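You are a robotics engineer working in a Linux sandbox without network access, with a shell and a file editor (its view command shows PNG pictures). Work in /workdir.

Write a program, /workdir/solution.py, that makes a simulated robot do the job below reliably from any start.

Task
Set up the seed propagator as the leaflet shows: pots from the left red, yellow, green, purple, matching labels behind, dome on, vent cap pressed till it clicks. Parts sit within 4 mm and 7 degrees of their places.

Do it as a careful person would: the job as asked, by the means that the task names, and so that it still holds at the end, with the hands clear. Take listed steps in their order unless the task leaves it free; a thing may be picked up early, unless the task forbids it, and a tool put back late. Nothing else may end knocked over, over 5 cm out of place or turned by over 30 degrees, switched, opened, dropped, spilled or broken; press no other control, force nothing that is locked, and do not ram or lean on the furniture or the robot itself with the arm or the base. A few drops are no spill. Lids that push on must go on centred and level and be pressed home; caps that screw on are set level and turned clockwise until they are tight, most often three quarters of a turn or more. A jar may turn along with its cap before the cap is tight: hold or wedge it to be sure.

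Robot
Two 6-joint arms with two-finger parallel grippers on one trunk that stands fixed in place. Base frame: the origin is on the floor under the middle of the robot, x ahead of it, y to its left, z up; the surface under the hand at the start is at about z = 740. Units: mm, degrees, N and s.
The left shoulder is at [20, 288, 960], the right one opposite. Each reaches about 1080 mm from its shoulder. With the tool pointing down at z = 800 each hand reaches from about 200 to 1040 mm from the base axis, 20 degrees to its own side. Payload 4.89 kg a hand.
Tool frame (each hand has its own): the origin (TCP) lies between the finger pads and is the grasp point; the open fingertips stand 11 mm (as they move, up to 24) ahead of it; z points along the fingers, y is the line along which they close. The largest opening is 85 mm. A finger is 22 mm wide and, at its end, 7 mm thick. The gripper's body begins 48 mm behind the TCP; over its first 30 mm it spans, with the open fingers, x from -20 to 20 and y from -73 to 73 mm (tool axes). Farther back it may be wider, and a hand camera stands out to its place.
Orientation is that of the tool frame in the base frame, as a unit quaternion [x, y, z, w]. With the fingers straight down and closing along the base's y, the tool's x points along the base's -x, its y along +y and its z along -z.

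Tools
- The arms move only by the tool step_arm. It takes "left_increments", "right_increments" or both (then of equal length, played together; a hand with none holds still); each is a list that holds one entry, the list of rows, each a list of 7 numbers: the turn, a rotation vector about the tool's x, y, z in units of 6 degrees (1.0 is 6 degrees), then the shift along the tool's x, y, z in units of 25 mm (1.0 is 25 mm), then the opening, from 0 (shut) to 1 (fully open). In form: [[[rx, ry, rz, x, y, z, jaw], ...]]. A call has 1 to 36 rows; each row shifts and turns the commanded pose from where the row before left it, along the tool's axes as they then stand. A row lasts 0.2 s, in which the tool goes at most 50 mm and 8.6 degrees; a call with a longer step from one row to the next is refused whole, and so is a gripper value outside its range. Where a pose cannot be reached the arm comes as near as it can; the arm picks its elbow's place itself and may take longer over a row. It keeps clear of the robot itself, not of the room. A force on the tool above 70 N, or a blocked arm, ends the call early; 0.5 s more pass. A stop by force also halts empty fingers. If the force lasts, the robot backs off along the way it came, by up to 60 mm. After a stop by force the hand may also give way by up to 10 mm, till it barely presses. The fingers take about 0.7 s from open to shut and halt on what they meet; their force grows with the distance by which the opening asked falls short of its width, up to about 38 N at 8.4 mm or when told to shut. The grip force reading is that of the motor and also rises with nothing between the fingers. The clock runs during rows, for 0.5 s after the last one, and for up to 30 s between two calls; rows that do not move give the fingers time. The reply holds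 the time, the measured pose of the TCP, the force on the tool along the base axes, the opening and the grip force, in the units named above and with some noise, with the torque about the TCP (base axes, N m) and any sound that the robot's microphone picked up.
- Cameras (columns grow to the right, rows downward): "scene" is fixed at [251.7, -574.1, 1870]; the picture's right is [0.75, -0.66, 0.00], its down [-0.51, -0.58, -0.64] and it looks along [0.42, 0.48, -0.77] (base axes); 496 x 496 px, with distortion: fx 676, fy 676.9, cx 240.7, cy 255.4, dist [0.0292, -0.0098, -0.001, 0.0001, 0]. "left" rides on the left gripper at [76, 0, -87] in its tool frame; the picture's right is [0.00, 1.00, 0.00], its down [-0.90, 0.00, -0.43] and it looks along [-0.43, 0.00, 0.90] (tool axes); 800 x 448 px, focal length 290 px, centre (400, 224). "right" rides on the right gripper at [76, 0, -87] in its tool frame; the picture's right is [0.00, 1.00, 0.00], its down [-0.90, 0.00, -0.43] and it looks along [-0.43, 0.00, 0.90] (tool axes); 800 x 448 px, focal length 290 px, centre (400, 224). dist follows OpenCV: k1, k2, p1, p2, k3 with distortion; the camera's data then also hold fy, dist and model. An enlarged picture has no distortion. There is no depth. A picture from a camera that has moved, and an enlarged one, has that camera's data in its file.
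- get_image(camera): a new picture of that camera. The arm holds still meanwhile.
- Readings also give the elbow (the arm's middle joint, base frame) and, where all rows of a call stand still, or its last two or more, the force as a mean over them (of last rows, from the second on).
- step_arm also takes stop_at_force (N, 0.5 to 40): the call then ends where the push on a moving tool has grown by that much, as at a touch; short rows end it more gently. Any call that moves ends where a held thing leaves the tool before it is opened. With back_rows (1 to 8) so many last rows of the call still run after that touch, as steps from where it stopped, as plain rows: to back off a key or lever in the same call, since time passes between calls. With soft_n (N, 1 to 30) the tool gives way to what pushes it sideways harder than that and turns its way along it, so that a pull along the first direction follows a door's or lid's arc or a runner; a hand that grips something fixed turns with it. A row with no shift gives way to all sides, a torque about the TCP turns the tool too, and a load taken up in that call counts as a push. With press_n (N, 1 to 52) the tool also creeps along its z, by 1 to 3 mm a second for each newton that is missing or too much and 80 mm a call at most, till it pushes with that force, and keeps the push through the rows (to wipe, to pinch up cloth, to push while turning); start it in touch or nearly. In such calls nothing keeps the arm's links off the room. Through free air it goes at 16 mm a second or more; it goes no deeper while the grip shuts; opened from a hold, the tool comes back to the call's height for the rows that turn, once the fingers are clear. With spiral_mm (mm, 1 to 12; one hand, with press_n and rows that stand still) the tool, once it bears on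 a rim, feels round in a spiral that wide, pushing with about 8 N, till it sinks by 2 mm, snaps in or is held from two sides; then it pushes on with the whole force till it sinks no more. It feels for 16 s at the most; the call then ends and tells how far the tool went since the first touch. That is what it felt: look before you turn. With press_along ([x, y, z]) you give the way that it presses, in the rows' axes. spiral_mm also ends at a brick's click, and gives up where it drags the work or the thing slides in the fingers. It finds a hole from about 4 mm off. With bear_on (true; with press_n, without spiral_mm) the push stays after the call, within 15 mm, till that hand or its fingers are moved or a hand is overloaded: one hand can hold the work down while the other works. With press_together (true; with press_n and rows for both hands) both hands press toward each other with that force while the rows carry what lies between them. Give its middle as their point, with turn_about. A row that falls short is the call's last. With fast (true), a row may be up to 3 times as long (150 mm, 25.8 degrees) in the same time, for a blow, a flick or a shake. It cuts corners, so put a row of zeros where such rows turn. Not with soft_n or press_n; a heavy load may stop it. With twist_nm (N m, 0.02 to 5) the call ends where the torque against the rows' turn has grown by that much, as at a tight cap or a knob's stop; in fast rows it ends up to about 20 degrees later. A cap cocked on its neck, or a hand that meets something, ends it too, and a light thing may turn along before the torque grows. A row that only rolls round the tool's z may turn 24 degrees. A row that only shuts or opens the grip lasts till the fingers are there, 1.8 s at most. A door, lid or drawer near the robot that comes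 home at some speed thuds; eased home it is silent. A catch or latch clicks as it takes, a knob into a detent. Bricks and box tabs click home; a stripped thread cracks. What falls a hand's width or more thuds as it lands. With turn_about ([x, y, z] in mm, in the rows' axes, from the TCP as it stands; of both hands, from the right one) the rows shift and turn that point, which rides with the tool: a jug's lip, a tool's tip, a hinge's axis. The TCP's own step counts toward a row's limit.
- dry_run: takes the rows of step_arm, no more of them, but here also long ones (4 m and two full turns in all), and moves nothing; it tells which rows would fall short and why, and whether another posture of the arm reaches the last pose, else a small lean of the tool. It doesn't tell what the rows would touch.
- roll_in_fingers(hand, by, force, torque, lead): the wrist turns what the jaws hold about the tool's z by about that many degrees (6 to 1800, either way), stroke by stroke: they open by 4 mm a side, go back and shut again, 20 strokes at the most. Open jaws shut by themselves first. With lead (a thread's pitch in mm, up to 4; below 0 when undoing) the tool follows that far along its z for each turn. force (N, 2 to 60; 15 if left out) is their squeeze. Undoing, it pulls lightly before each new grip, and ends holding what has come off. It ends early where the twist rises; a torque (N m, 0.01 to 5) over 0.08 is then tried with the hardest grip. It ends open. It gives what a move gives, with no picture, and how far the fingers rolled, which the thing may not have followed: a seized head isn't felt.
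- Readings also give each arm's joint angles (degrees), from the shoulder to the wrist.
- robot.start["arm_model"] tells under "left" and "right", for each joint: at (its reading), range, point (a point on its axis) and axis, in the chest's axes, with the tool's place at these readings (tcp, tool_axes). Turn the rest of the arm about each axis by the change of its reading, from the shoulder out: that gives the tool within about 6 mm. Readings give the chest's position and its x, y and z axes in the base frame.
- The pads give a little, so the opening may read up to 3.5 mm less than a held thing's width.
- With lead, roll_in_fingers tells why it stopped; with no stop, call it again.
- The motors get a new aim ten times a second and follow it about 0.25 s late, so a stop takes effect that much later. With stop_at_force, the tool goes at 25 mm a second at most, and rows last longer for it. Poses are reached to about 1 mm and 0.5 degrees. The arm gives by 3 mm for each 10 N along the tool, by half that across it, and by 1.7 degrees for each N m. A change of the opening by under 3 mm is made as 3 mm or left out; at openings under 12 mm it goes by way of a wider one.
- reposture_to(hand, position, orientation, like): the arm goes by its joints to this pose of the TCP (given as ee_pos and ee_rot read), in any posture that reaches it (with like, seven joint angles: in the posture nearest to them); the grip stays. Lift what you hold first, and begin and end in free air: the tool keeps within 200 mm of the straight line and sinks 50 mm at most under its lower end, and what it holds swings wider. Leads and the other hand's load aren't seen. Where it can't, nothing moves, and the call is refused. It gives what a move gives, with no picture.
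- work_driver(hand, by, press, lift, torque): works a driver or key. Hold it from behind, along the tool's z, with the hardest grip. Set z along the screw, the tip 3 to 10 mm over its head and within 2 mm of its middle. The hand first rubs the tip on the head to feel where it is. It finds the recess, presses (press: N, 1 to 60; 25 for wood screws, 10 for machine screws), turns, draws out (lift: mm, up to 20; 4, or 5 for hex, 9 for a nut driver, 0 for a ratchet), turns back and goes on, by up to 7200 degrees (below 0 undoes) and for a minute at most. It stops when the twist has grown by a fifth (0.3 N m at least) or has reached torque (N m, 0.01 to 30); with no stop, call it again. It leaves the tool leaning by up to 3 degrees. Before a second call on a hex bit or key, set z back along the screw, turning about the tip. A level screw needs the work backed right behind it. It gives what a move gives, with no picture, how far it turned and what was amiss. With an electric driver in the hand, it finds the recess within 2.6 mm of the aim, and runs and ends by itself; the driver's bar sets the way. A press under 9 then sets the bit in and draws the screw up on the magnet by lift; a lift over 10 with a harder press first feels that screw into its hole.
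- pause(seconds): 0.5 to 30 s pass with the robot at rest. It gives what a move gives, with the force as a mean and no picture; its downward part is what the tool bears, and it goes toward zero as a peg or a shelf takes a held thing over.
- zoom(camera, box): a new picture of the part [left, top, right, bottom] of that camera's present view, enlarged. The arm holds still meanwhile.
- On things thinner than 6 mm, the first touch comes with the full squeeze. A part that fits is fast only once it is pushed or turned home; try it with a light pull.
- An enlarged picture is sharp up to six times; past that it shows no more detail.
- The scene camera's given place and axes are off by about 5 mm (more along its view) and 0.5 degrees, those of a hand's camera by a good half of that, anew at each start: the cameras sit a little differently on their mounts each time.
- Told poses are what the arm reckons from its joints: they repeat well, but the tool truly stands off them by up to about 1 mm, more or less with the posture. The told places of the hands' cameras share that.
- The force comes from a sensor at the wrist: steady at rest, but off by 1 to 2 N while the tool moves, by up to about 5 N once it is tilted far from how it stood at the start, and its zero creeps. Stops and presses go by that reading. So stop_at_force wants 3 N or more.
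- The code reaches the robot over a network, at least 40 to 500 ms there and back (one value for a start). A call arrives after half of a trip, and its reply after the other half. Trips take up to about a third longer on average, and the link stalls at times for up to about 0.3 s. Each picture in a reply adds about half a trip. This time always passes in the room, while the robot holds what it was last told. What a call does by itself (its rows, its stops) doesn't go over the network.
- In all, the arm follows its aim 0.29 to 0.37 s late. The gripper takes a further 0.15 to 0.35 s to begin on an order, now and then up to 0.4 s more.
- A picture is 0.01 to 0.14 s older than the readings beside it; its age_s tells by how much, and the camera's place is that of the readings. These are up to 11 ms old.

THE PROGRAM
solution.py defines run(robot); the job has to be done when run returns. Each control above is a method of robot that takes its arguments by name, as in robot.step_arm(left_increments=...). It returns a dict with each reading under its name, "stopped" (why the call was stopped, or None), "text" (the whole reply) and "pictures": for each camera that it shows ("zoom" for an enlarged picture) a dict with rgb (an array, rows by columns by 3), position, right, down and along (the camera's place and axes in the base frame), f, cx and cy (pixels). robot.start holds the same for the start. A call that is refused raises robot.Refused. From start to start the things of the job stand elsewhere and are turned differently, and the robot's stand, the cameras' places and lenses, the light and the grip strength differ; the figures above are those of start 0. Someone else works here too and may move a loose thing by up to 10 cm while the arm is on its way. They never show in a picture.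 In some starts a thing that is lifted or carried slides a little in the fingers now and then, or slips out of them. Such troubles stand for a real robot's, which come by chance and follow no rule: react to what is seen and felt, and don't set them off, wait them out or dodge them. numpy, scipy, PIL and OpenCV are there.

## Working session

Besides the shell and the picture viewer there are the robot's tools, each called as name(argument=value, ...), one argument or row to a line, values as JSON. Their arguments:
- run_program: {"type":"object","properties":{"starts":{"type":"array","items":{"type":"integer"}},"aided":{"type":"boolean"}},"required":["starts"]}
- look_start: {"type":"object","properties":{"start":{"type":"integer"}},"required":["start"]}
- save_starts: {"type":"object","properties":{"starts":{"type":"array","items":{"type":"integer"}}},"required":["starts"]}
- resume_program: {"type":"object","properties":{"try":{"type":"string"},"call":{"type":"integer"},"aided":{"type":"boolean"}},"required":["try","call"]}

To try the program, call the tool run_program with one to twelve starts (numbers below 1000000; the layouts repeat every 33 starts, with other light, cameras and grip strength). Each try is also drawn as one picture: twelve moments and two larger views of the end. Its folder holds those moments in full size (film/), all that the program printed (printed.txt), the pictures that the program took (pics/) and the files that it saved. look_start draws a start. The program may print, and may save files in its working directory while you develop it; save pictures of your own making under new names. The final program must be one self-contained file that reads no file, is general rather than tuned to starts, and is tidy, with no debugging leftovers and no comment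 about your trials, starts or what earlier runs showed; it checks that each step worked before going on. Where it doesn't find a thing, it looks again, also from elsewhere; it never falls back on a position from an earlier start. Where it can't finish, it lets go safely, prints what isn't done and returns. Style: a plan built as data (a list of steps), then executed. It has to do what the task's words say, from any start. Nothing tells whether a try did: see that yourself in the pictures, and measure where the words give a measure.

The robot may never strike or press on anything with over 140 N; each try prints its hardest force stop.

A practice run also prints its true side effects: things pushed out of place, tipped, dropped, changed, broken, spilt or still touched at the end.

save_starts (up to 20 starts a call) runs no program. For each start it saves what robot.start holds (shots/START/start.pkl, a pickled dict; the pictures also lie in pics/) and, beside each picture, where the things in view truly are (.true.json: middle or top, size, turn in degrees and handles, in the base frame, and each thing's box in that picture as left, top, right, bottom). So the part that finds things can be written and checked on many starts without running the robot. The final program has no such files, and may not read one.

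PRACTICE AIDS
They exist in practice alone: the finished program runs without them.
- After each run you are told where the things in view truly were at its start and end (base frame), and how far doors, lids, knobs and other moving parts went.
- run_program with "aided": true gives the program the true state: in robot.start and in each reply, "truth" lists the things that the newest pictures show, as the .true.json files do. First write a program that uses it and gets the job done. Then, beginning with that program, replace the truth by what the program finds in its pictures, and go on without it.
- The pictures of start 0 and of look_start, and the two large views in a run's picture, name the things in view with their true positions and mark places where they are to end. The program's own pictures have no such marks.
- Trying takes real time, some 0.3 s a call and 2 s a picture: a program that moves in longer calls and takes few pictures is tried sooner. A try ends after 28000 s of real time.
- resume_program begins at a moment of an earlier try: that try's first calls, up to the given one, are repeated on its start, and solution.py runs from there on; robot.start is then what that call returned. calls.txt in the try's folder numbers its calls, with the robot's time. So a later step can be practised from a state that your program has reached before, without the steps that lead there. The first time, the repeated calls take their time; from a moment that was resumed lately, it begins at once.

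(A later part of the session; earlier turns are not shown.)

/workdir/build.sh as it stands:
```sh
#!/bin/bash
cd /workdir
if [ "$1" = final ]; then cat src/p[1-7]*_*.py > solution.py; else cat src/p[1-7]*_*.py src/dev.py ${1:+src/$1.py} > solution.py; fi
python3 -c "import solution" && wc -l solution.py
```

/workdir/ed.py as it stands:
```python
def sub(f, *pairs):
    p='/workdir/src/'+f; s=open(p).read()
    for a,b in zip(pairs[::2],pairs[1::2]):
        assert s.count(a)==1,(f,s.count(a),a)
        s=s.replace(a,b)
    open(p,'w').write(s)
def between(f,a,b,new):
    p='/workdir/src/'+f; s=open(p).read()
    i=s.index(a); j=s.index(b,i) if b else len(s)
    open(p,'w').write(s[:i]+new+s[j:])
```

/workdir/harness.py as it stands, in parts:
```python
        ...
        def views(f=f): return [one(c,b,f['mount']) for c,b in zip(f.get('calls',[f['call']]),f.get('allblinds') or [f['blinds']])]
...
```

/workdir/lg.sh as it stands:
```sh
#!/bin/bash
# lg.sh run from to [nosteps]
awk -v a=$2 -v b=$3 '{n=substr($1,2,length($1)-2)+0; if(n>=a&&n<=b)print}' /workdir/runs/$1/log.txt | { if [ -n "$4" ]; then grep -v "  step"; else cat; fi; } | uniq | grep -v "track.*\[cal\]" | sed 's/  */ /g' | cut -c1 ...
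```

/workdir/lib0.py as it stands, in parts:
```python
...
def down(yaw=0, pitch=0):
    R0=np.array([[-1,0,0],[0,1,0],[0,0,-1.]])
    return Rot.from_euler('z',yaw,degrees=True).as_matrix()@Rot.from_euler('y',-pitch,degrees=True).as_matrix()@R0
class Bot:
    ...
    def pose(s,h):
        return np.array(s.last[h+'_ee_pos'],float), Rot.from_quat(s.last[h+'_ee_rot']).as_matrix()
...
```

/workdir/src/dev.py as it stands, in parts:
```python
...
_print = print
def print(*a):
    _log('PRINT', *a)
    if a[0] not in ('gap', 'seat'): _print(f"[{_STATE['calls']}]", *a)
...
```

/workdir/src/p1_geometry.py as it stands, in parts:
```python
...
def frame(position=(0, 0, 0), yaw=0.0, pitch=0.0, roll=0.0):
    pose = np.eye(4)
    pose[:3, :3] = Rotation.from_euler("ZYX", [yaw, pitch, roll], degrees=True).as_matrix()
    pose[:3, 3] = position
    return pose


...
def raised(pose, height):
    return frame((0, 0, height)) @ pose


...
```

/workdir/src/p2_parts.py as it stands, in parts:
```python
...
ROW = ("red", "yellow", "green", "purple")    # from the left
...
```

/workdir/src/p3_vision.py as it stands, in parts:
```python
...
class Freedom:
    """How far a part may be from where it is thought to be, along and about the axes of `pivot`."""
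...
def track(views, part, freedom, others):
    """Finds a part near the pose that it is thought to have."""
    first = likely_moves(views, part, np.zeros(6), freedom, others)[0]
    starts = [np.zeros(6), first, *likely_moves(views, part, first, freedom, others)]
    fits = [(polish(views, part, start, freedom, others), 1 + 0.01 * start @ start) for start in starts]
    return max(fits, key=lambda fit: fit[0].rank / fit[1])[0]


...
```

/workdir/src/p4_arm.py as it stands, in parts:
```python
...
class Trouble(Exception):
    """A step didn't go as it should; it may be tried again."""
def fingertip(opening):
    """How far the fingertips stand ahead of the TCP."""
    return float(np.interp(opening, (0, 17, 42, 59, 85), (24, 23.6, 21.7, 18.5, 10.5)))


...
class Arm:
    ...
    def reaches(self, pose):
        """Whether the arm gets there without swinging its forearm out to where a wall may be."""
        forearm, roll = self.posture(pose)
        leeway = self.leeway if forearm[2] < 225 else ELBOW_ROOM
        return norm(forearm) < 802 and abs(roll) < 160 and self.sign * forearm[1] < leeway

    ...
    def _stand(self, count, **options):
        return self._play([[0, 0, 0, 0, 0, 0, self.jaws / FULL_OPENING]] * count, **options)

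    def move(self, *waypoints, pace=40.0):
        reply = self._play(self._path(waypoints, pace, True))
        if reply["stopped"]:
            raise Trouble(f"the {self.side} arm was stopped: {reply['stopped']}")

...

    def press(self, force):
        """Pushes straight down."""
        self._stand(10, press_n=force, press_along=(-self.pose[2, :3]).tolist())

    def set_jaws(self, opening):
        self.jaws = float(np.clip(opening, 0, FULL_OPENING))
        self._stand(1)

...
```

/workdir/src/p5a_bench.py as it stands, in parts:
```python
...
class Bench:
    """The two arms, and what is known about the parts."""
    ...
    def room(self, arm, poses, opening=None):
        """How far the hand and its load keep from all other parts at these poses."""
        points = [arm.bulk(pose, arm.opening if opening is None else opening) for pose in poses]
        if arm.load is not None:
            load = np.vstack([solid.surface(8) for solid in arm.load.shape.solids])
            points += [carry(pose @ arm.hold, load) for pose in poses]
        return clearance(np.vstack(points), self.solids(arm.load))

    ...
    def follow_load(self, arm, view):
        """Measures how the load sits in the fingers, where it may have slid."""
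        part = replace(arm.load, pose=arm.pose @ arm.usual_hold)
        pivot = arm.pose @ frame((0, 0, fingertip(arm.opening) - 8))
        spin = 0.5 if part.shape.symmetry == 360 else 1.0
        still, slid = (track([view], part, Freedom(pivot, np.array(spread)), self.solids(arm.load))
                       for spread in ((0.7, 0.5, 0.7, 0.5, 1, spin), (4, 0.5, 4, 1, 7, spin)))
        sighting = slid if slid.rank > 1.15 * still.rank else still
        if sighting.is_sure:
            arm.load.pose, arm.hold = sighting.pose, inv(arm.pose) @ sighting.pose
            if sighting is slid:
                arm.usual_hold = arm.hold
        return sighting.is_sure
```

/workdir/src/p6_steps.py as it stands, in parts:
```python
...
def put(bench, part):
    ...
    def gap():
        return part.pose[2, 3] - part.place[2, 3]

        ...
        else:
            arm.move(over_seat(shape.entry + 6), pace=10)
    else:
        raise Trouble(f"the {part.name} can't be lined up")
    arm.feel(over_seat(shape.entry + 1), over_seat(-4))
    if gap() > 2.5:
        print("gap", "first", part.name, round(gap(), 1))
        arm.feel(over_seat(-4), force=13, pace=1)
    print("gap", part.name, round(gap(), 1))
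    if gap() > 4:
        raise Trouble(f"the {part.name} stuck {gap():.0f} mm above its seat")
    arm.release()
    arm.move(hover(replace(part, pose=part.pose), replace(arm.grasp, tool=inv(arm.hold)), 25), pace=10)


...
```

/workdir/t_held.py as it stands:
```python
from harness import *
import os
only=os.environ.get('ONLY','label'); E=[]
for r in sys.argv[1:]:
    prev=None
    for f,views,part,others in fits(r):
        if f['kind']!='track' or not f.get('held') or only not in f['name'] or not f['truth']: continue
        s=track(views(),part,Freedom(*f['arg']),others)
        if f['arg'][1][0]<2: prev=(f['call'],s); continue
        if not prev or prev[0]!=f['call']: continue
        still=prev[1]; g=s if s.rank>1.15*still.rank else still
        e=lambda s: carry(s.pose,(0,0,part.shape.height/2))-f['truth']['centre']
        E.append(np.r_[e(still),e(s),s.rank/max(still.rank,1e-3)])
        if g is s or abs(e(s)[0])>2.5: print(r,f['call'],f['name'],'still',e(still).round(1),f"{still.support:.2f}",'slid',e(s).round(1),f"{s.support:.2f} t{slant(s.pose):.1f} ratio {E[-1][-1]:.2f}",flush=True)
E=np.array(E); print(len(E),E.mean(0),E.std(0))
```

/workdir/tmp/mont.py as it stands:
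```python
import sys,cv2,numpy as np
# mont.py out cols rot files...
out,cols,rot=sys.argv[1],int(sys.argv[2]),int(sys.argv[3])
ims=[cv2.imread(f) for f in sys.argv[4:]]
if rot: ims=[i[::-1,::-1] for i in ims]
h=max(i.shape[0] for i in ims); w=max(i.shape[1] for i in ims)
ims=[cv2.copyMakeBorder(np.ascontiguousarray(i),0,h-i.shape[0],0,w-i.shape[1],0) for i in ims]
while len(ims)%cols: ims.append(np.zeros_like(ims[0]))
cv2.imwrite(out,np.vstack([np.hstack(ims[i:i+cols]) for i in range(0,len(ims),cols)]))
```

```bash
cd /workdir && python3 - <<'EOF'
s=open('t_held.py').read()
s=s.replace("""        s=track(views(),part,Freedom(*f['arg']),others)
""","""        piv,spr=f['arg']; piv=piv@frame(pitch=np.degrees(np.arctan2(-piv[2,0],-piv[2,2])))
        assert piv[2,2]<-0.97
        s=track(views(),part,Freedom(piv,spr if spr[0]<2 else np.r_[float(os.environ.get('X',1)),spr[1:]]),others)
""")
open('t_held.py','w').write(s)
EOF
R="019_start7 019_start10 019_start11 019_start16 017_start1 017_start3 017_start4 017_start5 017_start6 017_start8 017_start9 017_start12 017_start13"; (X=1 python3 t_held.py $R > tmp/x1.txt &  X=0.6 python3 t_held.py $R > tmp/x2.txt; wait); cat tmp/x1.txt tmp/x2.txt
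```

```text
019_start7 180 yellow label still [-2.4  0.8  2.7] 0.81 slid [-2.5  0.7  2.7] 0.81 t2.7 ratio 1.00
019_start7 183 yellow label still [-3.1  0.5  2.4] 0.92 slid [-3.   0.4  2.4] 0.89 t2.3 ratio 0.98
019_start7 189 yellow label still [-2.8  0.3  3. ] 0.81 slid [-3.   0.3  3.2] 0.81 t2.0 ratio 0.99
019_start7 192 yellow label still [-3.3  0.4  1.7] 0.92 slid [-3.1  0.4  2.3] 0.81 t2.5 ratio 0.94
019_start7 198 yellow label still [-2.8  0.6  2.6] 0.81 slid [-3.   0.6  2.7] 0.81 t2.9 ratio 1.00
019_start7 201 yellow label still [-3.2 -0.2  2.7] 1.00 slid [-3.2 -0.2  2.6] 1.00 t2.2 ratio 1.01
019_start7 204 yellow label still [-2.7  0.2  3.3] 1.00 slid [-2.8  0.2  3.5] 0.89 t0.2 ratio 0.90
019_start16 172 yellow label still [-1.4  0.1 -1. ] 0.80 slid [-0.5  0.2 -1.5] 0.89 t1.2 ratio 1.17
017_start6 164 red label still [-0.3 -1.4  0.3] 0.72 slid [ 0.9 -1.5 -0.6] 0.84 t1.1 ratio 1.22
017_start6 167 red label still [-3.6 -0.8  3.5] 0.81 slid [-3.7 -0.8  3.6] 0.77 t2.7 ratio 0.99
017_start6 170 red label still [-3.4 -1.7  3.3] 0.72 slid [-3.5 -1.7  3.4] 0.72 t0.1 ratio 0.98
116 [-0.36  0.03  0.3  -0.23  0.03  0.19  1.01] [1.14 0.62 1.09 1.22 0.62 1.29 0.05]
019_start7 174 yellow label still [-2.5  0.8  2.9] 0.81 slid [-2.7  0.8  2.6] 0.90 t0.8 ratio 1.07
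019_start7 180 yellow label still [-2.4  0.8  2.7] 0.81 slid [-2.5  0.7  2.7] 0.81 t2.7 ratio 1.00
019_start7 183 yellow label still [-3.1  0.5  2.4] 0.92 slid [-2.8  0.4  2.3] 0.89 t2.1 ratio 0.98
019_start7 189 yellow label still [-2.8  0.3  3. ] 0.81 slid [-3.   0.3  3.2] 0.81 t2.0 ratio 0.99
019_start7 192 yellow label still [-3.3  0.4  1.7] 0.92 slid [-3.1  0.4  2.3] 0.81 t2.5 ratio 0.94
019_start7 198 yellow label still [-2.8  0.6  2.6] 0.81 slid [-3.1  0.6  2.7] 0.81 t3.0 ratio 1.00
019_start7 201 yellow label still [-3.2 -0.2  2.7] 1.00 slid [-3.2 -0.2  2.7] 1.00 t2.2 ratio 1.01
019_start7 204 yellow label still [-2.7  0.2  3.3] 1.00 slid [-2.8  0.2  3.5] 0.94 t0.2 ratio 0.95
019_start16 172 yellow label still [-1.4  0.1 -1. ] 0.80 slid [-0.8  0.2 -1.3] 0.89 t0.9 ratio 1.16
017_start1 153 red label still [-0.4  1.  -1.3] 0.74 slid [-0.2  1.  -1.5] 0.85 t0.5 ratio 1.20
017_start6 164 red label still [-0.3 -1.4  0.3] 0.72 slid [ 0.2 -1.4 -0.1] 0.87 t0.6 ratio 1.24
017_start6 167 red label still [-3.6 -0.8  3.5] 0.81 slid [-3.7 -0.8  3.6] 0.77 t2.7 ratio 0.99
017_start6 170 red label still [-3.4 -1.7  3.3] 0.72 slid [-3.2 -1.7  3.6] 0.78 t1.4 ratio 1.06
116 [-0.36  0.03  0.3  -0.24  0.03  0.15  1.01] [1.14 0.62 1.09 1.18 0.61 1.27 0.05]
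```

```bash
cd /workdir && python3 - <<'EOF'
from ed import *
sub('p5a_bench.py',
'''        """Measures how the load sits in the fingers, where it may have slid."""
        part = replace(arm.load, pose=arm.pose @ arm.usual_hold)
        pivot = arm.pose @ frame((0, 0, fingertip(arm.opening) - 8))
''',
'''        """Measures how the load sits in the fingers, where it may have slid down or swung."""
        part = replace(arm.load, pose=arm.pose @ arm.usual_hold)
        plumb = np.degrees(np.arctan2(-arm.pose[2, 0], -arm.pose[2, 2]))
        pivot = arm.pose @ frame((0, 0, fingertip(arm.opening) - 8), pitch=plumb)
''',
"(4, 0.5, 4, 1, 7, spin)","(1, 0.5, 4, 1, 7, spin)")
sub('p4_arm.py',
'''    def press(self, force):
        """Pushes straight down."""
        self._stand(10, press_n=force, press_along=(-self.pose[2, :3]).tolist())''',
'''    def press(self, force, **options):
        """Pushes straight down."""
        self._stand(10, press_n=force, press_along=(-self.pose[2, :3]).tolist(), **options)''')
sub('p6_steps.py',
'''    print("gap", part.name, round(gap(), 1))
''','''    if 4 < gap() < shape.entry + 5:
        print("gap", "second", part.name, round(gap(), 1))
        arm.press(10, spiral_mm=5)
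    print("gap", part.name, round(gap(), 1))
''')
EOF
cat > src/exp.py <<'EOF'


# ======== experiment: drop things on the way and let the program recover
_VICTIMS = None
_cross = Bench.cross
def _cross2(bench, arm, goal, opening):
    global _VICTIMS, _RNG
    part = arm.load
    if part is not None and _VICTIMS is None:
        _RNG = np.random.default_rng(int(bench.trough.pose[0, 3] * 1000) % 100000)
        _VICTIMS = {str(_RNG.choice(ROW)) + " pot", "cap"} | {str(c) + " label" for c in _RNG.choice(ROW, 2, replace=False)} | {str(_RNG.choice(["plate", "dome", ""]))}
        _print("victims", _VICTIMS)
    if part is not None and part.name in _VICTIMS:
        _VICTIMS.discard(part.name); rng = _RNG
        small = part.shape.radius < 50
        lift = rng.uniform(20, 60) if small else rng.uniform(25, 60)
        arm.move(raised(arm.pose, lift))
        toward = (bench.trough.middle - part.middle) * (1, 1, 0); toward /= norm(toward)
        d = rng.uniform(0, 50) if lift > 45 else 0
        tilt = rng.uniform(0, 15) if 'label' in part.name or not small else rng.uniform(20, 45)
        for sign in rng.permutation([-1, 1]):
            g = frame(toward * d) @ arm.pose @ frame(pitch=tilt * sign)
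            if arm.reaches(g) and bench.room(arm, [g]) > 3:
                arm.move(g, pace=20); break
        arm.load = None; part.holder, part.is_astray = None, True
        j = arm.jaws; arm.set_jaws(min(arm.grasp.width + 25, 85))
        arm.move(raised(arm.pose, 30)); arm.set_jaws(j)
        raise Trouble(f"EXP dropped the {part.name}")
    return _cross(bench, arm, goal, opening)
Bench.cross = _cross2
EOF
./build.sh exp
```

```text
1838 solution.py
```

run_program(
  starts=[34,36,41,42],
  aided=true,
)

```text
start 34: the program ran to its end; ended at 2464 s after 1003 calls; force stops 0; side effects: none; picture: runs/020_start34/film.png
truly, at the start (base frame, mm): stoneware trough middle [802.0, 90.0, 766.0], turned -90.0 degrees; pot plate middle [817.0, 326.0, 769.0], turned 0.0 degrees; clear dome middle [817.0, 454.0, 798.0], turned 0.0 degrees; red seedling pot middle [791.0, -212.0, 778.0], turned -88.0 degrees; tomato label middle [852.0, -123.0, 773.0], turned -88.0 degrees; yellow seedling pot middle [700.0, -129.0, 778.0], turned -88.0 degrees; pepper label middle [898.0, -207.0, 773.0], turned -88.0 degrees; green seedling pot middle [787.0, -126.0, 778.0], turned -88.0 degrees; basil label middle [856.0, -209.0, 773.0], turned -88.0 degrees; purple seedling pot middle [704.0, -215.0, 778.0], turned -88.0 degrees; eggplant label middle [894.0, -121.0, 773.0], turned -88.0 degrees; vent cap middle [942.0, -162.0, 760.0], turned -88.0 degrees; seedling board middle [814.0, -168.0, 753.0], turned -88.0 degrees; yellow t-shirt middle [987.0, -385.0, 746.0], its own corners (two of the hem, then the upper outer ends) [[821.0, -509.0, 742.0], [1153.0, -509.0, 742.0], [1055.0, -406.0, 745.0], [918.0, -401.0, 745.0]], the middle of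 its top edge [987.0, -485.0, 746.0], 51% lying open; dome board middle [817.0, 390.0, 746.0], turned -90.0 degrees
truly, at the end (base frame, mm): stoneware trough middle [802.0, 90.0, 766.0], turned -90.0 degrees; pot plate middle [803.0, 90.0, 795.0], turned -90.0 degrees; clear dome middle [803.0, 90.0, 828.0], turned -90.0 degrees; red seedling pot middle [793.0, 200.0, 775.0], turned -58.0 degrees; tomato label middle [834.0, 200.0, 800.0], turned -88.0 degrees; yellow seedling pot middle [793.0, 135.0, 775.0], turned -96.0 degrees; pepper label middle [834.0, 135.0, 800.0], turned 91.0 degrees; green seedling pot middle [793.0, 45.0, 775.0], turned -58.0 degrees; basil label middle [834.0, 45.0, 800.0], turned 91.0 degrees; purple seedling pot middle [793.0, -21.0, 775.0], turned -48.0 degrees; eggplant label middle [834.0, -21.0, 800.0], turned -89.0 degrees; vent cap middle [971.0, -111.0, 757.0], turned -94.0 degrees; dome board middle [817.0, 390.0, 746.0], turned -90.0 degrees
victims {'', 'cap', 'green label', 'yellow pot', 'yellow label'}
[93] Trying to set the yellow pot in: EXP dropped the yellow pot.
[189] Trying to stick the yellow label in: EXP dropped the yellow label.
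[210] Trying to stick the yellow label in: the yellow label had to be laid aside for a new grasp.
[228] Trying to stick the yellow label in: the yellow label had to be laid aside for a new grasp.
[242] Trying to stick the green label in: EXP dropped the green label.
[373] Trying to set the vent cap on: EXP dropped the cap.
[485] Trying to set the vent cap on: the cap doesn't stay put.
[572] Trying to set the vent cap on: the cap is nowhere to be seen.
[658] Trying to set the vent cap on: the cap is nowhere to be seen.
[744] Trying to set the vent cap on: the cap is nowhere to be seen.
[830] Trying to set the vent cap on: the cap is nowhere to be seen.
[916] Trying to set the vent cap on: the cap is nowhere to be seen.
[1002] Trying to set the vent cap on: the cap is nowhere to be seen.
[1003] Not done: set the vent cap on; press the vent cap home; take the hands away
calls 1003 cpu 857

start 36: the program ran to its end; ended at 656 s after 262 calls; force stops 0; side effects: none; picture: runs/020_start36/film.png
truly, at the start (base frame, mm): stoneware trough middle [802.0, 140.0, 766.0], turned -90.0 degrees; pot plate middle [817.0, 376.0, 769.0], turned 0.0 degrees; clear dome middle [826.0, 498.0, 798.0], turned -178.0 degrees; red seedling pot middle [792.0, -163.0, 778.0], turned -90.0 degrees; tomato label middle [857.0, -77.0, 773.0], turned -90.0 degrees; yellow seedling pot middle [705.0, -77.0, 778.0], turned -90.0 degrees; pepper label middle [899.0, -163.0, 773.0], turned -90.0 degrees; green seedling pot middle [792.0, -77.0, 778.0], turned -90.0 degrees; basil label middle [857.0, -163.0, 773.0], turned -90.0 degrees; purple seedling pot middle [681.0, -150.0, 778.0], turned -99.0 degrees; eggplant label middle [899.0, -77.0, 773.0], turned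 -90.0 degrees; vent cap middle [945.0, -120.0, 760.0], turned -90.0 degrees; seedling board middle [817.0, -120.0, 753.0], turned -90.0 degrees; dome board middle [817.0, 440.0, 746.0], turned -90.0 degrees
truly, at the end (base frame, mm): stoneware trough middle [802.0, 140.0, 766.0], turned -90.0 degrees; pot plate middle [803.0, 140.0, 795.0], turned -90.0 degrees; clear dome middle [826.0, 498.0, 798.0], turned -178.0 degrees; red seedling pot middle [793.0, 250.0, 775.0], turned -60.0 degrees; tomato label middle [834.0, 251.0, 800.0], turned -90.0 degrees; yellow seedling pot middle [792.0, 184.0, 775.0], turned -102.0 degrees; pepper label middle [834.0, 185.0, 800.0], turned -90.0 degrees; green seedling pot middle [793.0, 95.0, 775.0], turned -69.0 degrees; basil label middle [950.0, -160.0, 753.0], turned -85.0 degrees; purple seedling pot middle [793.0, 29.0, 775.0], turned -59.0 degrees; eggplant label middle [600.0, -119.0, 741.0], turned -2.0 degrees; vent cap middle [945.0, -120.0, 760.0], turned -90.0 degrees
victims {'', 'purple label', 'green label', 'cap', 'yellow pot'}
[93] Trying to set the yellow pot in: EXP dropped the yellow pot.
[207] Trying to stick the green label in: EXP dropped the green label.
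[213] Trying to stick the green label in: neither hand can take the green label to its place.
[213] Trying to stick the green label in: neither hand can take the green label to its place.
[225] Trying to stick the purple label in: EXP dropped the purple label.
[247] Trying to stick the purple label in: the fingers met something on their way to the purple label.
[261] Trying to stick the purple label in: the purple label had to be laid aside for a new grasp.
[261] Trying to stick the green label in: neither hand can take the green label to its place.
[261] Trying to stick the green label in: neither hand can take the green label to its place.
[261] Trying to stick the green label in: neither hand can take the green label to its place.
[261] Trying to stick the green label in: neither hand can take the green label to its place.
[261] Trying to stick the green label in: neither hand can take the green label to its place.
[262] Not done: stick the green label in; stick the purple label in; look the pots and labels over; put the dome on; set the vent cap on; press the vent cap home; take the hands away
calls 262 cpu 130

start 41: the program ran to its end; ended at 630 s after 272 calls; force stops 0; side effects: none; picture: runs/020_start41/film.png
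truly, at the start (base frame, mm): stoneware trough middle [802.0, 140.0, 766.0], turned -90.0 degrees; pot plate middle [805.0, 388.0, 769.0], turned -1.0 degrees; clear dome middle [822.0, 544.0, 798.0], turned 3.0 degrees; red seedling pot middle [780.0, -171.0, 778.0], turned -171.0 degrees; tomato label middle [852.0, -67.0, 773.0], turned -88.0 degrees; yellow seedling pot middle [700.0, -72.0, 778.0], turned -88.0 degrees; pepper label middle [897.0, -152.0, 773.0], turned -88.0 degrees; green seedling pot middle [777.0, -74.0, 778.0], turned 129.0 degrees; basil label middle [855.0, -153.0, 773.0], turned -88.0 degrees; purple seedling pot middle [703.0, -158.0, 778.0], turned -88.0 degrees; eggplant label middle [894.0, -66.0, 773.0], turned -88.0 degrees; vent cap middle [941.0, -107.0, 760.0], turned -88.0 degrees; seedling board middle [813.0, -111.0, 753.0], turned -88.0 degrees
truly, at the end (base frame, mm): stoneware trough middle [802.0, 140.0, 766.0], turned -90.0 degrees; pot plate middle [803.0, 141.0, 795.0], turned -90.0 degrees; clear dome middle [822.0, 544.0, 798.0], turned 3.0 degrees; red seedling pot middle [793.0, 252.0, 775.0], turned -141.0 degrees; tomato label middle [837.0, -37.0, 753.0], turned -106.0 degrees; yellow seedling pot middle [793.0, 185.0, 775.0], turned -98.0 degrees; pepper label middle [834.0, 186.0, 800.0], turned -91.0 degrees; green seedling pot middle [792.0, 96.0, 775.0], turned -168.0 degrees; basil label middle [825.0, -150.0, 753.0], turned -87.0 degrees; purple seedling pot middle [793.0, 30.0, 775.0], turned -49.0 degrees; eggplant label middle [834.0, 29.0, 800.0], turned -90.0 degrees; vent cap middle [940.0, -101.0, 760.0], turned -87.0 degrees
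truly, parts that move: laundry lamp switch turns from -12 (shut) to 12 (open) degrees: 12 at the start, 12 to 12 on the way, 12 at the end
victims {'green label', 'plate', 'green pot', 'red label', 'cap'}
[47] Trying to set the plate into the trough: EXP dropped the plate.
[129] Trying to set the green pot in: EXP dropped the green pot.
[187] Trying to stick the red label in: EXP dropped the red label.
[194] Trying to stick the red label in: neither hand can take the red label to its place.
[194] Trying to stick the red label in: neither hand can take the red label to its place.
[224] Trying to stick the green label in: EXP dropped the green label.
[235] Trying to stick the green label in: the green label isn't between the fingers.
[249] Trying to stick the green label in: the jaws shut to 29 mm on the green label.
[271] Trying to stick the red label in: neither hand can take the red label to its place.
[271] Trying to stick the red label in: neither hand can take the red label to its place.
[271] Trying to stick the red label in: neither hand can take the red label to its place.
[271] Trying to stick the red label in: neither hand can take the red label to its place.
[271] Trying to stick the red label in: neither hand can take the red label to its place.
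[272] Not done: stick the red label in; stick the green label in; look the pots and labels over; put the dome on; set the vent cap on; press the vent cap home; take the hands away
calls 272 cpu 127

start 42: the program ran to its end; ended at 870 s after 387 calls; force stops 0; side effects: none; picture: runs/020_start42/film.png
truly, at the start (base frame, mm): stoneware trough middle [802.0, 140.0, 766.0], turned -90.0 degrees; pot plate middle [817.0, 376.0, 769.0], turned 0.0 degrees; clear dome middle [836.0, 531.0, 798.0], turned -162.0 degrees; red seedling pot middle [792.0, -163.0, 778.0], turned -90.0 degrees; tomato label middle [857.0, -77.0, 773.0], turned -90.0 degrees; yellow seedling pot middle [705.0, -77.0, 778.0], turned -90.0 degrees; pepper label middle [899.0, -163.0, 773.0], turned -90.0 degrees; green seedling pot middle [792.0, -77.0, 778.0], turned -90.0 degrees; basil label middle [857.0, -163.0, 773.0], turned -90.0 degrees; purple seedling pot middle [705.0, -163.0, 778.0], turned -90.0 degrees; eggplant label middle [899.0, -77.0, 773.0], turned -90.0 degrees; vent cap middle [945.0, -120.0, 760.0], turned -90.0 degrees; seedling board middle [817.0, -120.0, 753.0], turned -90.0 degrees
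truly, at the end (base frame, mm): stoneware trough middle [802.0, 140.0, 766.0], turned -90.0 degrees; pot plate middle [802.0, 140.0, 795.0], turned -90.0 degrees; clear dome middle [802.0, 140.0, 828.0], turned -90.0 degrees; red seedling pot middle [793.0, 252.0, 775.0], turned -61.0 degrees; tomato label middle [833.0, 251.0, 800.0], turned -90.0 degrees; yellow seedling pot middle [792.0, 185.0, 775.0], turned -103.0 degrees; pepper label middle [833.0, 186.0, 800.0], turned -90.0 degrees; green seedling pot middle [791.0, 96.0, 775.0], turned -70.0 degrees; basil label middle [833.0, 96.0, 800.0], turned -90.0 degrees; purple seedling pot middle [792.0, 29.0, 775.0], turned -110.0 degrees; eggplant label middle [833.0, 29.0, 800.0], turned -91.0 degrees; vent cap middle [802.0, 141.0, 877.0], turned -72.0 degrees
victims {'', 'yellow pot', 'green label', 'red label', 'cap'}
[91] Trying to set the yellow pot in: EXP dropped the yellow pot.
[168] Trying to stick the red label in: EXP dropped the red label.
[188] Trying to stick the red label in: the red label had to be laid aside for a new grasp.
[254] Trying to stick the green label in: EXP dropped the green label.
[354] Trying to set the vent cap on: EXP dropped the cap.
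calls 387 cpu 152
```

```bash
cd /workdir; ./lg.sh 020_start34 189 280 | grep -v "search .*label\|propagator\|track plate" | cut -c1-150; ./lg.sh 020_start34 373 420 x | cut -c1-150
```

```text
[189] step right 1 [893.3, -205.8, 877.4] F [0.0, 0.8, -0.9] w 29.2 t 403.8 
[189] PRINT Trying to stick the yellow label in: EXP dropped the yellow label.
[190] step right 9 [848.8, -101.0, 938.3] F [0.5, -1.0, 0.2] w 84.8 t 406.4 
[192] step right 8 [816.8, -206.0, 938.5] F [0.4, 0.3, 0.1] w 84.8 t 409.0 
[194] step right 7 [907.0, -324.1, 938.5] F [0.1, 0.2, 0.4] w 84.8 t 411.5 
[195] track yellow label no h0.99 s0.50 c0.30 m0.14 [ 821.6 -288.9 753.1] 86.7 t4.7 ERR [-60.7 -85.5 11.5] -5.3 tilt 4.7/117
[195] track yellow label OK h0.25 s0.68 c0.80 m0.43 [1092.2 -279. 740.3] 176.0 t2.0 ERR [209.9 -74.3 -1.2] 84.0 tilt 2.0/117
[195] track yellow label no h0.65 s0.33 c0.29 m0.26 [ 815.6 -373.3 752.4] 88.8 t1.0 ERR [ -67.2 -168.5 10.9] -3.2 tilt 1.0/117
[195] track yellow label no h0.91 s0.45 c0.74 m0.33 [ 876.4 -205.3 737.7] 89.8 t8.4 ERR [-3.6 0.9 -4. ] -2.2 tilt 8.4/117
[195] search_fallen yellow label OK h0.79 s0.94 c0.92 m0.72 [ 901.5 -203. 775.9] -87.5 t118.7 ERR [-0.4 1.2 2.6] 0.5 tilt 118.7/117
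[195] route yellow label right w 14 slant 0 rel 119 yaw 2 turn None 1s
[196] step right 7 [904.3, -202.2, 821.4] F [0.4, -1.1, 0.1] w 26.5 t 422.7 
[197] track yellow label OK h0.76 s0.94 c0.81 m0.76 [ 902.1 -203.1 774. ] -87.7 t113.0 ERR [-0.6 1.1 2.6] 0.3 tilt 113.0/117
[197] route yellow label right w 38 slant 20 rel 93 yaw 2 turn None 1s
[198] step right 6 [882.8, -204.6, 819.2] F [0.7, 0.0, -0.6] w 50.4 t 426.0 
[199] track yellow label OK h0.67 s0.77 c1.00 m0.61 [ 901. -202.6 775.4] -87.5 t115.7 ERR [-1.4 1.3 3.1] 0.5 tilt 115.7/117
[200] step right 1 [881.1, -202.5, 807.1] F [0.8, 0.0, -0.2] w 50.4 t 427.3 
[201] step right 18 {'stop_at_force': 6.0} [880.1, -203.6, 781.8] F [0.7, 0.2, 0.1] w 50.4 t 431.7 
[202] track yellow label no h0.00 s0.00 c0.00 m0.00 [ 901. -202.6 775.4] -87.5 t115.7 ERR [-1.4 1.3 3.1] 0.5 tilt 115.7/117
[203] step right 1 [880.1, -203.5, 781.9] F [1.0, 0.4, 0.1] w 38.0 t 434.1 
[204] step right 6 [880.1, -203.5, 799.2] F [0.5, 0.1, -0.8] w 38.0 t 436.1 
[205] track yellow label OK h0.56 s0.71 c0.99 m0.55 [ 900.7 -202.2 793.9] -87.4 t116.7 ERR [-1.5 1.6 3.3] -0.4 tilt 116.7/119
[205] track yellow label OK h0.57 s0.88 c0.99 m0.63 [ 899.5 -202.4 794.5] -87.9 t121.4 ERR [-1.8 1.8 2.3] -0.9 tilt 121.4/119
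[206] step right 5 [879.6, -203.4, 836.1] F [0.7, 0.1, -0.8] w 38.0 t 439.1 
[207] step right 18 [600.8, -120.3, 796.0] F [0.7, -0.1, 0.2] w 38.0 t 443.4 
[208] step right 18 {'stop_at_force': 6.0} [600.9, -119.8, 770.3] F [0.4, 0.1, 0.8] w 38.0 t 447.2 stopped in row 16 (right hand): TOUCH 
[209] step right 1 [600.3, -120.2, 770.2] F [0.3, -0.1, 0.3] w 44.1 t 448.6 
[210] step right 10 [600.6, -121.0, 830.4] F [0.6, 0.2, -0.7] w 44.1 t 451.4 
[210] PRINT Trying to stick the yellow label in: the yellow label had to be laid aside for a new grasp.
[211] step right 7 [606.2, -2.6, 939.0] F [-0.1, -0.5, 0.2] w 85.3 t 453.6 
[213] step right 7 [517.0, -119.8, 938.0] F [0.5, 0.2, 0.3] w 85.3 t 456.1 
[215] step right 7 [607.2, -236.9, 938.5] F [0.0, 0.4, 0.3] w 85.3 t 458.6 
[216] track yellow label no h1.00 s0.39 c0.56 m0.22 [ 577.7 -122.3 738.1] 93.7 t11.9 ERR [-19.9 -0.7 18.2] 0.7 tilt 11.9/90
[216] search_fallen yellow label OK h1.00 s0.88 c0.92 m0.81 [ 623.8 -119.6 743.4] -86.5 t89.3 ERR [0.3 1.1 2.7] 0.5 tilt 89.3/90
[216] route yellow label right w 38 slant 0 rel 89 yaw 3 turn None 3s
[217] step right 8 [607.6, -120.8, 786.8] F [0.3, -0.7, 0.7] w 50.4 t 471.4 
[218] track yellow label OK h1.00 s0.92 c0.87 m0.81 [ 623. -119.6 743.9] -86.7 t91.0 ERR [-0.5 1.2 2.6] 0.3 tilt 91.0/90
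[219] step right 1 [606.7, -120.3, 774.5] F [0.8, -0.5, 0.7] w 50.4 t 472.8 
[220] step right 12 {'stop_at_force': 6.0} [606.0, -120.8, 761.6] F [0.6, -0.2, 1.3] w 50.4 t 476.0 stopped in row 12 (right hand): TOUCH 
[221] track yellow label OK h1.00 s0.94 c0.69 m0.80 [ 623.4 -119.6 743.6] -86.9 t91.2 ERR [-0.1 1.3 2.2] 0.1 tilt 91.2/90
[222] step right 1 [606.2, -121.0, 763.5] F [-0.5, -0.7, 4.7] w 38.0 t 478.5 
[223] step right 6 [605.8, -120.6, 779.0] F [0.4, -0.4, 0.1] w 38.0 t 480.4 
[224] track yellow label OK h0.90 s0.87 c0.76 m0.75 [ 623. -119.4 759.5] -87.0 t91.3 ERR [-0.4 1.5 2. ] -0.0 tilt 91.3/90
[224] track yellow label OK h0.90 s0.85 c0.76 m0.74 [ 623. -119.4 759.5] -87.1 t91.3 ERR [-0.5 1.5 2. ] -0.1 tilt 91.3/90
[225] step right 1 [604.1, -120.5, 791.7] F [0.2, -0.1, -0.5] w 38.0 t 482.1 
[226] step right 18 {'stop_at_force': 6.0} [603.8, -120.1, 763.7] F [0.6, -0.5, 1.1] w 38.0 t 486.0 stopped in row 16 (right hand): TOUCH 
[227] step right 1 [603.8, -120.1, 763.6] F [0.6, -0.4, 0.9] w 44.1 t 487.3 
[228] step right 10 [603.6, -120.1, 823.7] F [0.3, -0.5, -0.4] w 44.1 t 490.1 
[228] PRINT Trying to stick the yellow label in: the yellow label had to be laid aside for a new grasp.
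[228] route green label right w 38 slant 5 rel 5 yaw 3 turn 0 0s
[229] step right 9 [856.1, -208.6, 836.9] F [-0.4, 0.2, -0.2] w 50.0 t 492.8 
[230] track green label OK h1.00 s0.61 c0.48 m0.36 [ 849.4 -207.8 751.9] -87.7 t0.2 ERR [-3.5 1.2 0.4] 0.3 tilt 0.2/11
[230] route green label right w 38 slant 5 rel 5 yaw 2 turn 0 0s
[231] step right 1 [848.8, -207.4, 837.4] F [1.1, -0.5, 0.1] w 50.0 t 494.3 
[232] track green label OK h1.00 s0.62 c0.53 m0.37 [ 849.3 -207.7 752.7] -87.6 t0.5 ERR [-3.5 1.3 1.2] 0.4 tilt 0.5/11
[233] step right 1 [848.9, -207.4, 824.4] F [0.5, -0.2, 0.6] w 50.0 t 495.7 
[234] step right 10 {'stop_at_force': 6.0} [849.4, -208.2, 796.3] F [0.7, 0.0, 0.3] w 50.0 t 498.4 
[235] track green label OK h1.00 s0.60 c0.67 m0.51 [ 848.8 -207.7 752.8] -87.6 t0.8 ERR [-3.9 1.3 1.3] 0.4 tilt 0.8/11
[236] step right 1 [849.4, -208.1, 796.6] F [0.7, -0.2, 1.1] w 38.0 t 500.2 
[237] step right 6 [849.1, -207.8, 814.8] F [0.5, -0.4, -0.5] w 38.0 t 502.2 
[238] step right 1 [848.8, -207.9, 853.3] F [0.1, -0.2, 0.2] w 38.0 t 503.3 
[239] step right 5 [848.8, -207.4, 852.7] F [-0.1, -0.6, 1.0] w 38.0 t 505.1 
[240] step right 1 [848.9, -207.6, 852.8] F [0.3, -0.6, 0.8] w 63.2 t 506.5 
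[241] step right 1 [848.7, -207.4, 882.8] F [0.0, -0.3, 0.8] w 63.2 t 507.4 
[242] step right 1 [848.8, -207.3, 883.0] F [0.1, -0.7, 0.7] w 29.2 t 508.8 
[242] PRINT Trying to stick the green label in: EXP dropped the green label.
[243] step right 6 [851.0, -90.9, 938.9] F [0.3, -0.7, 0.2] w 85.3 t 510.9 
[245] step right 7 [759.0, -207.7, 938.4] F [0.8, 0.1, 0.2] w 85.3 t 513.3 
[247] step right 7 [849.6, -324.3, 938.1] F [0.2, 0.1, 0.4] w 85.3 t 515.8 
[248] track green label no h0.99 s0.44 c0.46 m0.19 [ 879.1 -209. 740.4] 58.2 t4.8 ERR [ 7.6 -0.9 -1.2] -33.8 tilt 4.8/117
[248] track green label no h0.93 s0.41 c0.58 m0.23 [ 849.1 -204.7 752.1] 89.5 t18.4 ERR [-14.4 0.6 9.5] -2.5 tilt 18.4/117
[248] track green label no h1.00 s0.48 c0.66 m0.30 [ 871.1 -206.4 739.4] 87.8 t9.9 ERR [ 4.5 2.1 -2.4] -4.2 tilt 9.9/117
[248] search_fallen green label OK h1.00 s0.84 c0.99 m0.67 [ 851.8 -206.3 773.9] 92.3 t116.6 ERR [1. 1.4 1.3] 0.3 tilt 116.6/117
[248] route green label right w 38 slant 0 rel 117 yaw 2 turn None 1s
[249] step right 7 [862.4, -205.2, 816.4] F [0.1, -0.6, 0.0] w 50.4 t 526.7 
[250] track green label OK h1.00 s0.89 c0.99 m0.68 [ 850.6 -206.4 775.1] 92.4 t116.5 ERR [-0.2 1.4 2.5] 0.4 tilt 116.5/117
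[251] step right 1 [860.4, -205.9, 804.3] F [0.3, -0.1, 0.6] w 50.4 t 528.1 
[252] step right 17 {'stop_at_force': 6.0} [860.2, -206.1, 780.4] F [-0.1, -0.4, 1.3] w 50.4 t 532.3 
[253] track green label OK h1.00 s0.85 c0.95 m0.64 [ 850.7 -206.4 774.9] 92.4 t116.3 ERR [-0. 1.4 2.3] 0.4 tilt 116.3/117
[254] step right 1 [860.1, -206.1, 780.5] F [-0.2, -0.2, 3.4] w 38.0 t 534.8 
[255] step right 6 [860.4, -206.7, 797.6] F [-0.2, 0.1, 0.3] w 38.0 t 536.8 
[256] track green label OK h0.91 s0.91 c0.95 m0.65 [ 851. -206.6 791.9] 93.1 t116.3 ERR [-0.8 1.5 2.4] 0.1 tilt 116.3/117
[256] track green label OK h0.91 s0.91 c0.95 m0.64 [ 851. -206.5 791.9] 93.1 t116.3 ERR [-0.8 1.5 2.4] 0.1 tilt 116.3/117
[257] step right 1 [860.1, -206.8, 805.4] F [-0.1, -0.2, -0.1] w 38.0 t 538.6 
[258] step right 22 [620.7, 1.2, 1010.5] F [-0.8, -0.4, 0.1] w 38.0 t 543.8 
[259] track green label OK h0.89 s0.92 c0.96 m0.59 [6.2020e+02 1.0000e+00 1.0002e+03] -145.7 t58.6 ERR [ 0.8 -1. 0.4] -0.7 tilt 58.6/59
[259] track green label OK h0.91 s0.91 c0.97 m0.68 [ 620.1 1.2 1000.3] -145.3 t58.7 ERR [ 0.5 -0.8 0.5] -0.3 tilt 58.7/59
[260] step left 19 [574.0, 68.0, 1049.9] F [0.7, 1.3, 2.1] w 50.4 t 548.9 
[261] track green label OK h1.00 s0.81 c0.70 m0.81 [6.2210e+02 9.0000e-01 1.0002e+03] -144.0 t59.6 ERR [ 1.1 -0.2 0.1] 2.0 tilt 59.6/59
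[262] step left 5 [580.2, 57.6, 1041.2] F [1.6, 1.5, 1.2] w 50.4 t 551.1 
[263] step left 11 {'stop_at_force': 6.0} [596.2, 35.6, 1025.7] F [1.9, 1.7, 2.1] w 50.4 t 554.1 
[264] track green label OK h1.00 s0.86 c0.99 m0.67 [6.2150e+02 3.0000e-01 1.0001e+03] -145.6 t59.6 ERR [ 0.9 -1.5 0. ] -0.6 tilt 59.6/59
[265] step left 1 [596.2, 35.7, 1025.7] F [-0.2, 0.8, 1.7] w 38.0 t 556.6 
[266] step right 1 [619.9, 0.6, 1010.7] F [-0.9, -0.3, 0.1] w 43.7 t 558.0 
[267] step right 12 [668.3, -68.3, 1063.5] F [-1.3, -0.2, 0.2] w 43.7 t 561.1 
[268] step right 22 [450.1, -349.5, 1000.4] F [0.2, 0.3, 0.7] w 84.8 t 566.4 
[269] step left 14 [836.4, 43.5, 870.7] F [-0.8, 0.0, 0.3] w 38.0 t 570.1 
[270] track green label OK h0.82 s0.86 c0.99 m0.72 [836.9 43.2 819.4] -89.8 t1.7 ERR [ 1.3 -0.7 -2.1] 0.2 tilt 1.7/0
[270] track green label OK h0.82 s0.98 c0.99 m0.73 [837.2 43.2 819.1] -89.9 t1.7 ERR [ 1.5 -0.6 -2.4] 0.1 tilt 1.7/0
[272] step left 5 [836.3, 44.1, 852.0] F [-0.4, 0.3, 0.0] w 38.0 t 573.3 
[273] track green label OK h0.79 s0.82 c1.00 m0.69 [836.8 44.1 800.9] -89.9 t0.9 ERR [ 2.5 -1. -1.6] 0.1 tilt 0.9/2
[273] track green label OK h0.81 s0.88 c0.99 m0.74 [835. 44. 802.8] -90.5 t2.6 ERR [ 2. -1.1 0.3] -0.5 tilt 2.6/2
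[275] step left 1 [834.3, 43.4, 848.4] F [-0.7, 0.1, -0.6] w 38.0 t 575.5 
[276] track green label OK h0.81 s0.84 c0.99 m0.73 [835.7 43.4 799.4] -89.9 t0.2 ERR [ 1.8 -0.6 -0.1] -0.9 tilt 0.2/1
[276] track green label OK h0.81 s0.84 c0.99 m0.73 [835.8 43.4 799.2] -89.8 t0.2 ERR [ 1.8 -0.6 -0.3] -0.8 tilt 0.2/1
[278] step left 14 {'stop_at_force': 6.0} [834.5, 44.3, 828.3] F [-1.3, 0.4, 4.3] w 38.0 t 580.3 
[278] PRINT gap green label 0.2
[279] step left 1 [834.6, 44.3, 828.4] F [-0.3, 0.3, -0.5] w 44.1 t 582.8 
[280] step left 7 [833.7, 43.7, 865.4] F [-0.7, 0.1, -1.5] w 44.1 t 584.9 
[373] PRINT Trying to set the vent cap on: EXP dropped the cap.
[379] search cap no h1.00 s0.39 c0.80 m0.42 [ 962.9 -107.5 752.7] -0.0 t0.0 ERR [-8.1 3.5 3.7] 0.0 tilt 0.0/33
[379] search cap no h1.00 s0.48 c0.80 m0.35 [ 971.8 -106.6 740.9] 0.0 t0.0 ERR [ 0.8 4.4 -8.1] 0.0 tilt 0.0/33
[379] search cap no h1.00 s0.33 c0.89 m0.43 [ 964.3 -108.8 751.9] -0.0 t0.0 ERR [-6.7 2.2 2.9] 0.0 tilt 0.0/33
[379] search cap no h1.00 s0.43 c0.81 m0.39 [ 973.1 -112.5 740.2] 0.0 t0.0 ERR [ 2.1 -1.5 -8.8] 0.0 tilt 0.0/33
[379] search_fallen cap no h1.00 s0.48 c0.88 m0.50 [ 974.8 -109.1 753.3] 125.1 t35.4 ERR [-0.8 1.4 2.9] 0.0 tilt 35.4/33
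[385] search cap OK h1.00 s0.51 c0.86 m0.53 [ 965.2 -108.9 751.9] 0.0 t0.0 ERR [-5.8 2.1 2.9] 0.0 tilt 0.0/33
[385] search cap no h1.00 s0.43 c0.75 m0.47 [ 979.7 -111.9 740.4] 0.0 t0.0 ERR [ 8.7 -0.9 -8.6] 0.0 tilt 0.0/33
[385] search cap OK h1.00 s0.52 c0.84 m0.48 [ 964.8 -107.9 752. ] 0.0 t0.0 ERR [-6.2 3.1 3. ] 0.0 tilt 0.0/33
[385] search cap OK h1.00 s0.59 c0.88 m0.40 [ 973.6 -105.6 739.6] 0.0 t0.0 ERR [ 2.6 5.4 -9.4] 0.0 tilt 0.0/33
[385] track cap no h1.00 s0.42 c0.89 m0.48 [ 965.3 -108.5 751.9] 0.0 t2.0 ERR [-5.7 2.2 2.9] 0.0 tilt 2.0/33
[385] track cap no h1.00 s0.46 c0.87 m0.44 [ 965.1 -108.2 751.8] -0.0 t2.1 ERR [-5.8 3.1 2.8] 0.0 tilt 2.1/33
[385] track cap OK h1.00 s0.51 c0.84 m0.45 [ 973.7 -105.4 739.6] -0.0 t3.6 ERR [ 2.5 5.1 -9.5] 0.0 tilt 3.6/33
[385] search_fallen cap OK h1.00 s0.55 c0.83 m0.50 [ 973.3 -109.7 752.9] -171.9 t19.8 ERR [-0.4 1.2 3.4] 0.0 tilt 19.8/33
[391] search cap OK h1.00 s0.55 c0.80 m0.42 [ 963.9 -106.8 752.6] 0.0 t0.0 ERR [-7.1 4.2 3.6] 0.0 tilt 0.0/33
[391] search cap OK h1.00 s0.59 c0.78 m0.43 [ 972.8 -107.6 740.8] 0.0 t0.0 ERR [ 1.8 3.4 -8.2] 0.0 tilt 0.0/33
[391] search cap no h1.00 s0.42 c0.90 m0.51 [ 964.1 -109.4 752.2] -0.0 t0.0 ERR [-6.9 1.6 3.2] 0.0 tilt 0.0/33
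[391] search cap OK h1.00 s0.54 c0.88 m0.46 [ 973.6 -106.3 739.7] 0.0 t0.0 ERR [ 2.6 4.7 -9.3] 0.0 tilt 0.0/33
[391] track cap no h1.00 s0.45 c0.88 m0.38 [ 964.3 -107.5 752.2] -0.0 t2.5 ERR [-6.5 3.8 3.2] 0.0 tilt 2.5/33
[391] track cap OK h1.00 s0.52 c0.85 m0.46 [ 972.8 -107.7 741.2] 0.0 t2.6 ERR [ 1.6 3.6 -7.8] 0.0 tilt 2.6/33
[391] track cap OK h1.00 s0.52 c0.83 m0.44 [ 973.5 -105.8 739.8] -0.0 t3.0 ERR [ 2.4 4.8 -9.2] 0.0 tilt 3.0/33
[391] search_fallen cap OK h1.00 s0.51 c0.88 m0.53 [ 975.7 -109.7 754.2] 115.6 t40.4 ERR [-0.5 0.9 3.3] 0.0 tilt 40.4/33
[397] search cap OK h1.00 s0.62 c0.76 m0.45 [ 971.2 -108.9 752.4] -0.0 t0.0 ERR [0.2 2.1 3.4] 0.0 tilt 0.0/33
[397] search cap OK h1.00 s0.55 c0.78 m0.43 [ 973.1 -112.7 740.8] -0.0 t0.0 ERR [ 2.1 -1.7 -8.2] 0.0 tilt 0.0/33
[397] search cap no h1.00 s0.45 c0.71 m0.36 [ 968.2 -110.7 752. ] 0.0 t0.0 ERR [-2.8 0.3 3. ] 0.0 tilt 0.0/33
[397] search cap OK h1.00 s0.57 c0.79 m0.28 [ 975.1 -104.9 740.1] 0.0 t0.0 ERR [ 4.1 6.1 -8.9] 0.0 tilt 0.0/33
[397] track cap OK h0.73 s0.53 c0.66 m0.38 [ 971.1 -109.2 752.3] 0.1 t7.1 ERR [1.1 1.6 3.2] 0.0 tilt 7.1/33
[397] track cap no h0.80 s0.42 c0.85 m0.34 [ 973.7 -113.6 740.7] 0.0 t2.1 ERR [ 2.5 -2.3 -8.3] 0.0 tilt 2.1/33
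[397] track cap no h0.78 s0.45 c0.74 m0.32 [ 973.7 -105.9 740.2] -0.0 t0.7 ERR [ 2.7 5. -8.8] 0.0 tilt 0.7/33
[397] search_fallen cap OK h0.78 s0.52 c0.86 m0.49 [ 977. -109.1 756.5] -89.1 t57.5 ERR [-0.8 1.8 3.8] 0.0 tilt 57.5/33
[404] search cap no h1.00 s0.44 c0.79 m0.42 [ 965.8 -104.7 752. ] -0.0 t0.0 ERR [-5.2 6.3 3. ] 0.0 tilt 0.0/33
[404] search cap no h1.00 s0.49 c0.77 m0.43 [ 980.1 -117.5 739.7] -0.0 t0.0 ERR [ 9.1 -6.5 -9.3] 0.0 tilt 0.0/33
[404] search cap OK h1.00 s0.52 c0.77 m0.40 [ 969.2 -109.2 752.5] 0.0 t0.0 ERR [-1.9 1.8 3.5] 0.0 tilt 0.0/33
[404] search cap no h1.00 s0.48 c0.80 m0.37 [ 973.9 -113.1 740. ] 0.0 t0.0 ERR [ 2.9 -2.1 -9. ] 0.0 tilt 0.0/33
[404] track cap no h1.00 s0.41 c0.83 m0.41 [ 970.8 -109.8 751.7] 0.2 t10.2 ERR [-1.6 1.6 2.6] 0.0 tilt 10.2/33
[404] search_fallen cap no h1.00 s0.49 c0.87 m0.46 [ 976.8 -112.7 752.7] 136.5 t44.4 ERR [0.8 0.9 1.4] 0.0 tilt 44.4/33
[411] search cap OK h1.00 s0.56 c0.88 m0.52 [ 965.4 -111. 751.9] -0.0 t0.0 ERR [-5.6 0. 2.9] 0.0 tilt 0.0/33
[411] search cap no h1.00 s0.47 c0.89 m0.49 [ 973.7 -106.4 740. ] 0.0 t0.0 ERR [ 2.7 4.6 -9. ] 0.0 tilt 0.0/33
[411] search cap no h0.78 s0.42 c0.49 m0.18 [ 895.3 -113.5 752.3] 0.0 t0.0 ERR [-75.7 -2.5 3.3] 0.0 tilt 0.0/33
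[411] search cap no h0.92 s0.48 c0.32 m0.14 [ 896.5 -201.8 740.1] -0.0 t0.0 ERR [-74.4 -90.8 -8.9] 0.0 tilt 0.0/33
[411] track cap OK h0.46 s0.59 c0.83 m0.47 [ 965.8 -110.7 753.9] -1.1 t19.4 ERR [-2.7 1.2 4.4] 0.0 tilt 19.4/33
[411] search_fallen cap OK h0.76 s0.58 c0.77 m0.42 [ 992.9 -126.1 742.7] -109.9 t80.2 ERR [ 21.7 -7.2 -12.9] 0.0 tilt 80.2/33
[418] search cap no h1.00 s0.46 c0.67 m0.37 [ 967.2 -102.8 751.4] -0.0 t0.0 ERR [-3.8 8.2 2.4] 0.0 tilt 0.0/33
[418] search cap no h1.00 s0.44 c0.69 m0.38 [ 974.1 -112.1 740.1] -0.0 t0.0 ERR [ 3.1 -1.1 -8.9] 0.0 tilt 0.0/33
[418] search cap OK h0.70 s0.51 c0.51 m0.25 [ 846.2 -199. 751.9] 0.0 t0.0 ERR [-124.8 -88. 2.9] 0.0 tilt 0.0/33
[418] search cap OK h0.26 s0.59 c1.00 m0.39 [ 904.3 -124. 739.4] -0.0 t0.0 ERR [-66.7 -13. -9.6] 0.0 tilt 0.0/33
[418] track cap no h0.90 s0.41 c0.43 m0.13 [ 846.5 -200. 751.6] 0.0 t1.4 ERR [-124.6 -88.8 2.6] 0.0 tilt 1.4/33
[418] track cap no h0.72 s0.40 c0.44 m0.16 [ 900. -122.1 736.9] 0.1 t10.3 ERR [-69.6 -11.3 -12.2] 0.0 tilt 10.3/33
[418] search_fallen cap no h0.55 s0.42 c0.62 m0.18 [831.1 208.2 790.9] -100.5 t74.0 ERR [-132.3 318.5 36.1] 0.0 tilt 74.0/33
```

```bash
cd /workdir && python3 tmp/mont.py tmp/a.jpg 2 0 runs/020_start34/ov375.jpg runs/020_start34/ov377.jpg runs/020_start34/ov379.jpg runs/020_start36/ov211.jpg runs/020_start41/ov192.jpg runs/020_start41/ov235.jpg; ls runs/020_start41/ov19* runs/020_start36/ov2*
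```

```text
runs/020_start36/ov200.jpg
runs/020_start36/ov209.jpg
runs/020_start36/ov211.jpg
runs/020_start36/ov213.jpg
runs/020_start36/ov215.jpg
runs/020_start36/ov218.jpg
runs/020_start36/ov227.jpg
runs/020_start36/ov229.jpg
runs/020_start36/ov231.jpg
runs/020_start36/ov233.jpg
runs/020_start36/ov235.jpg
runs/020_start36/ov237.jpg
runs/020_start36/ov239.jpg
runs/020_start36/ov241.jpg
runs/020_start36/ov243.jpg
runs/020_start36/ov245.jpg
runs/020_start36/ov250.jpg
runs/020_start36/ov253.jpg
runs/020_start36/ov256.jpg
runs/020_start41/ov190.jpg
runs/020_start41/ov192.jpg
runs/020_start41/ov194.jpg
runs/020_start41/ov196.jpg
runs/020_start41/ov199.jpg
```

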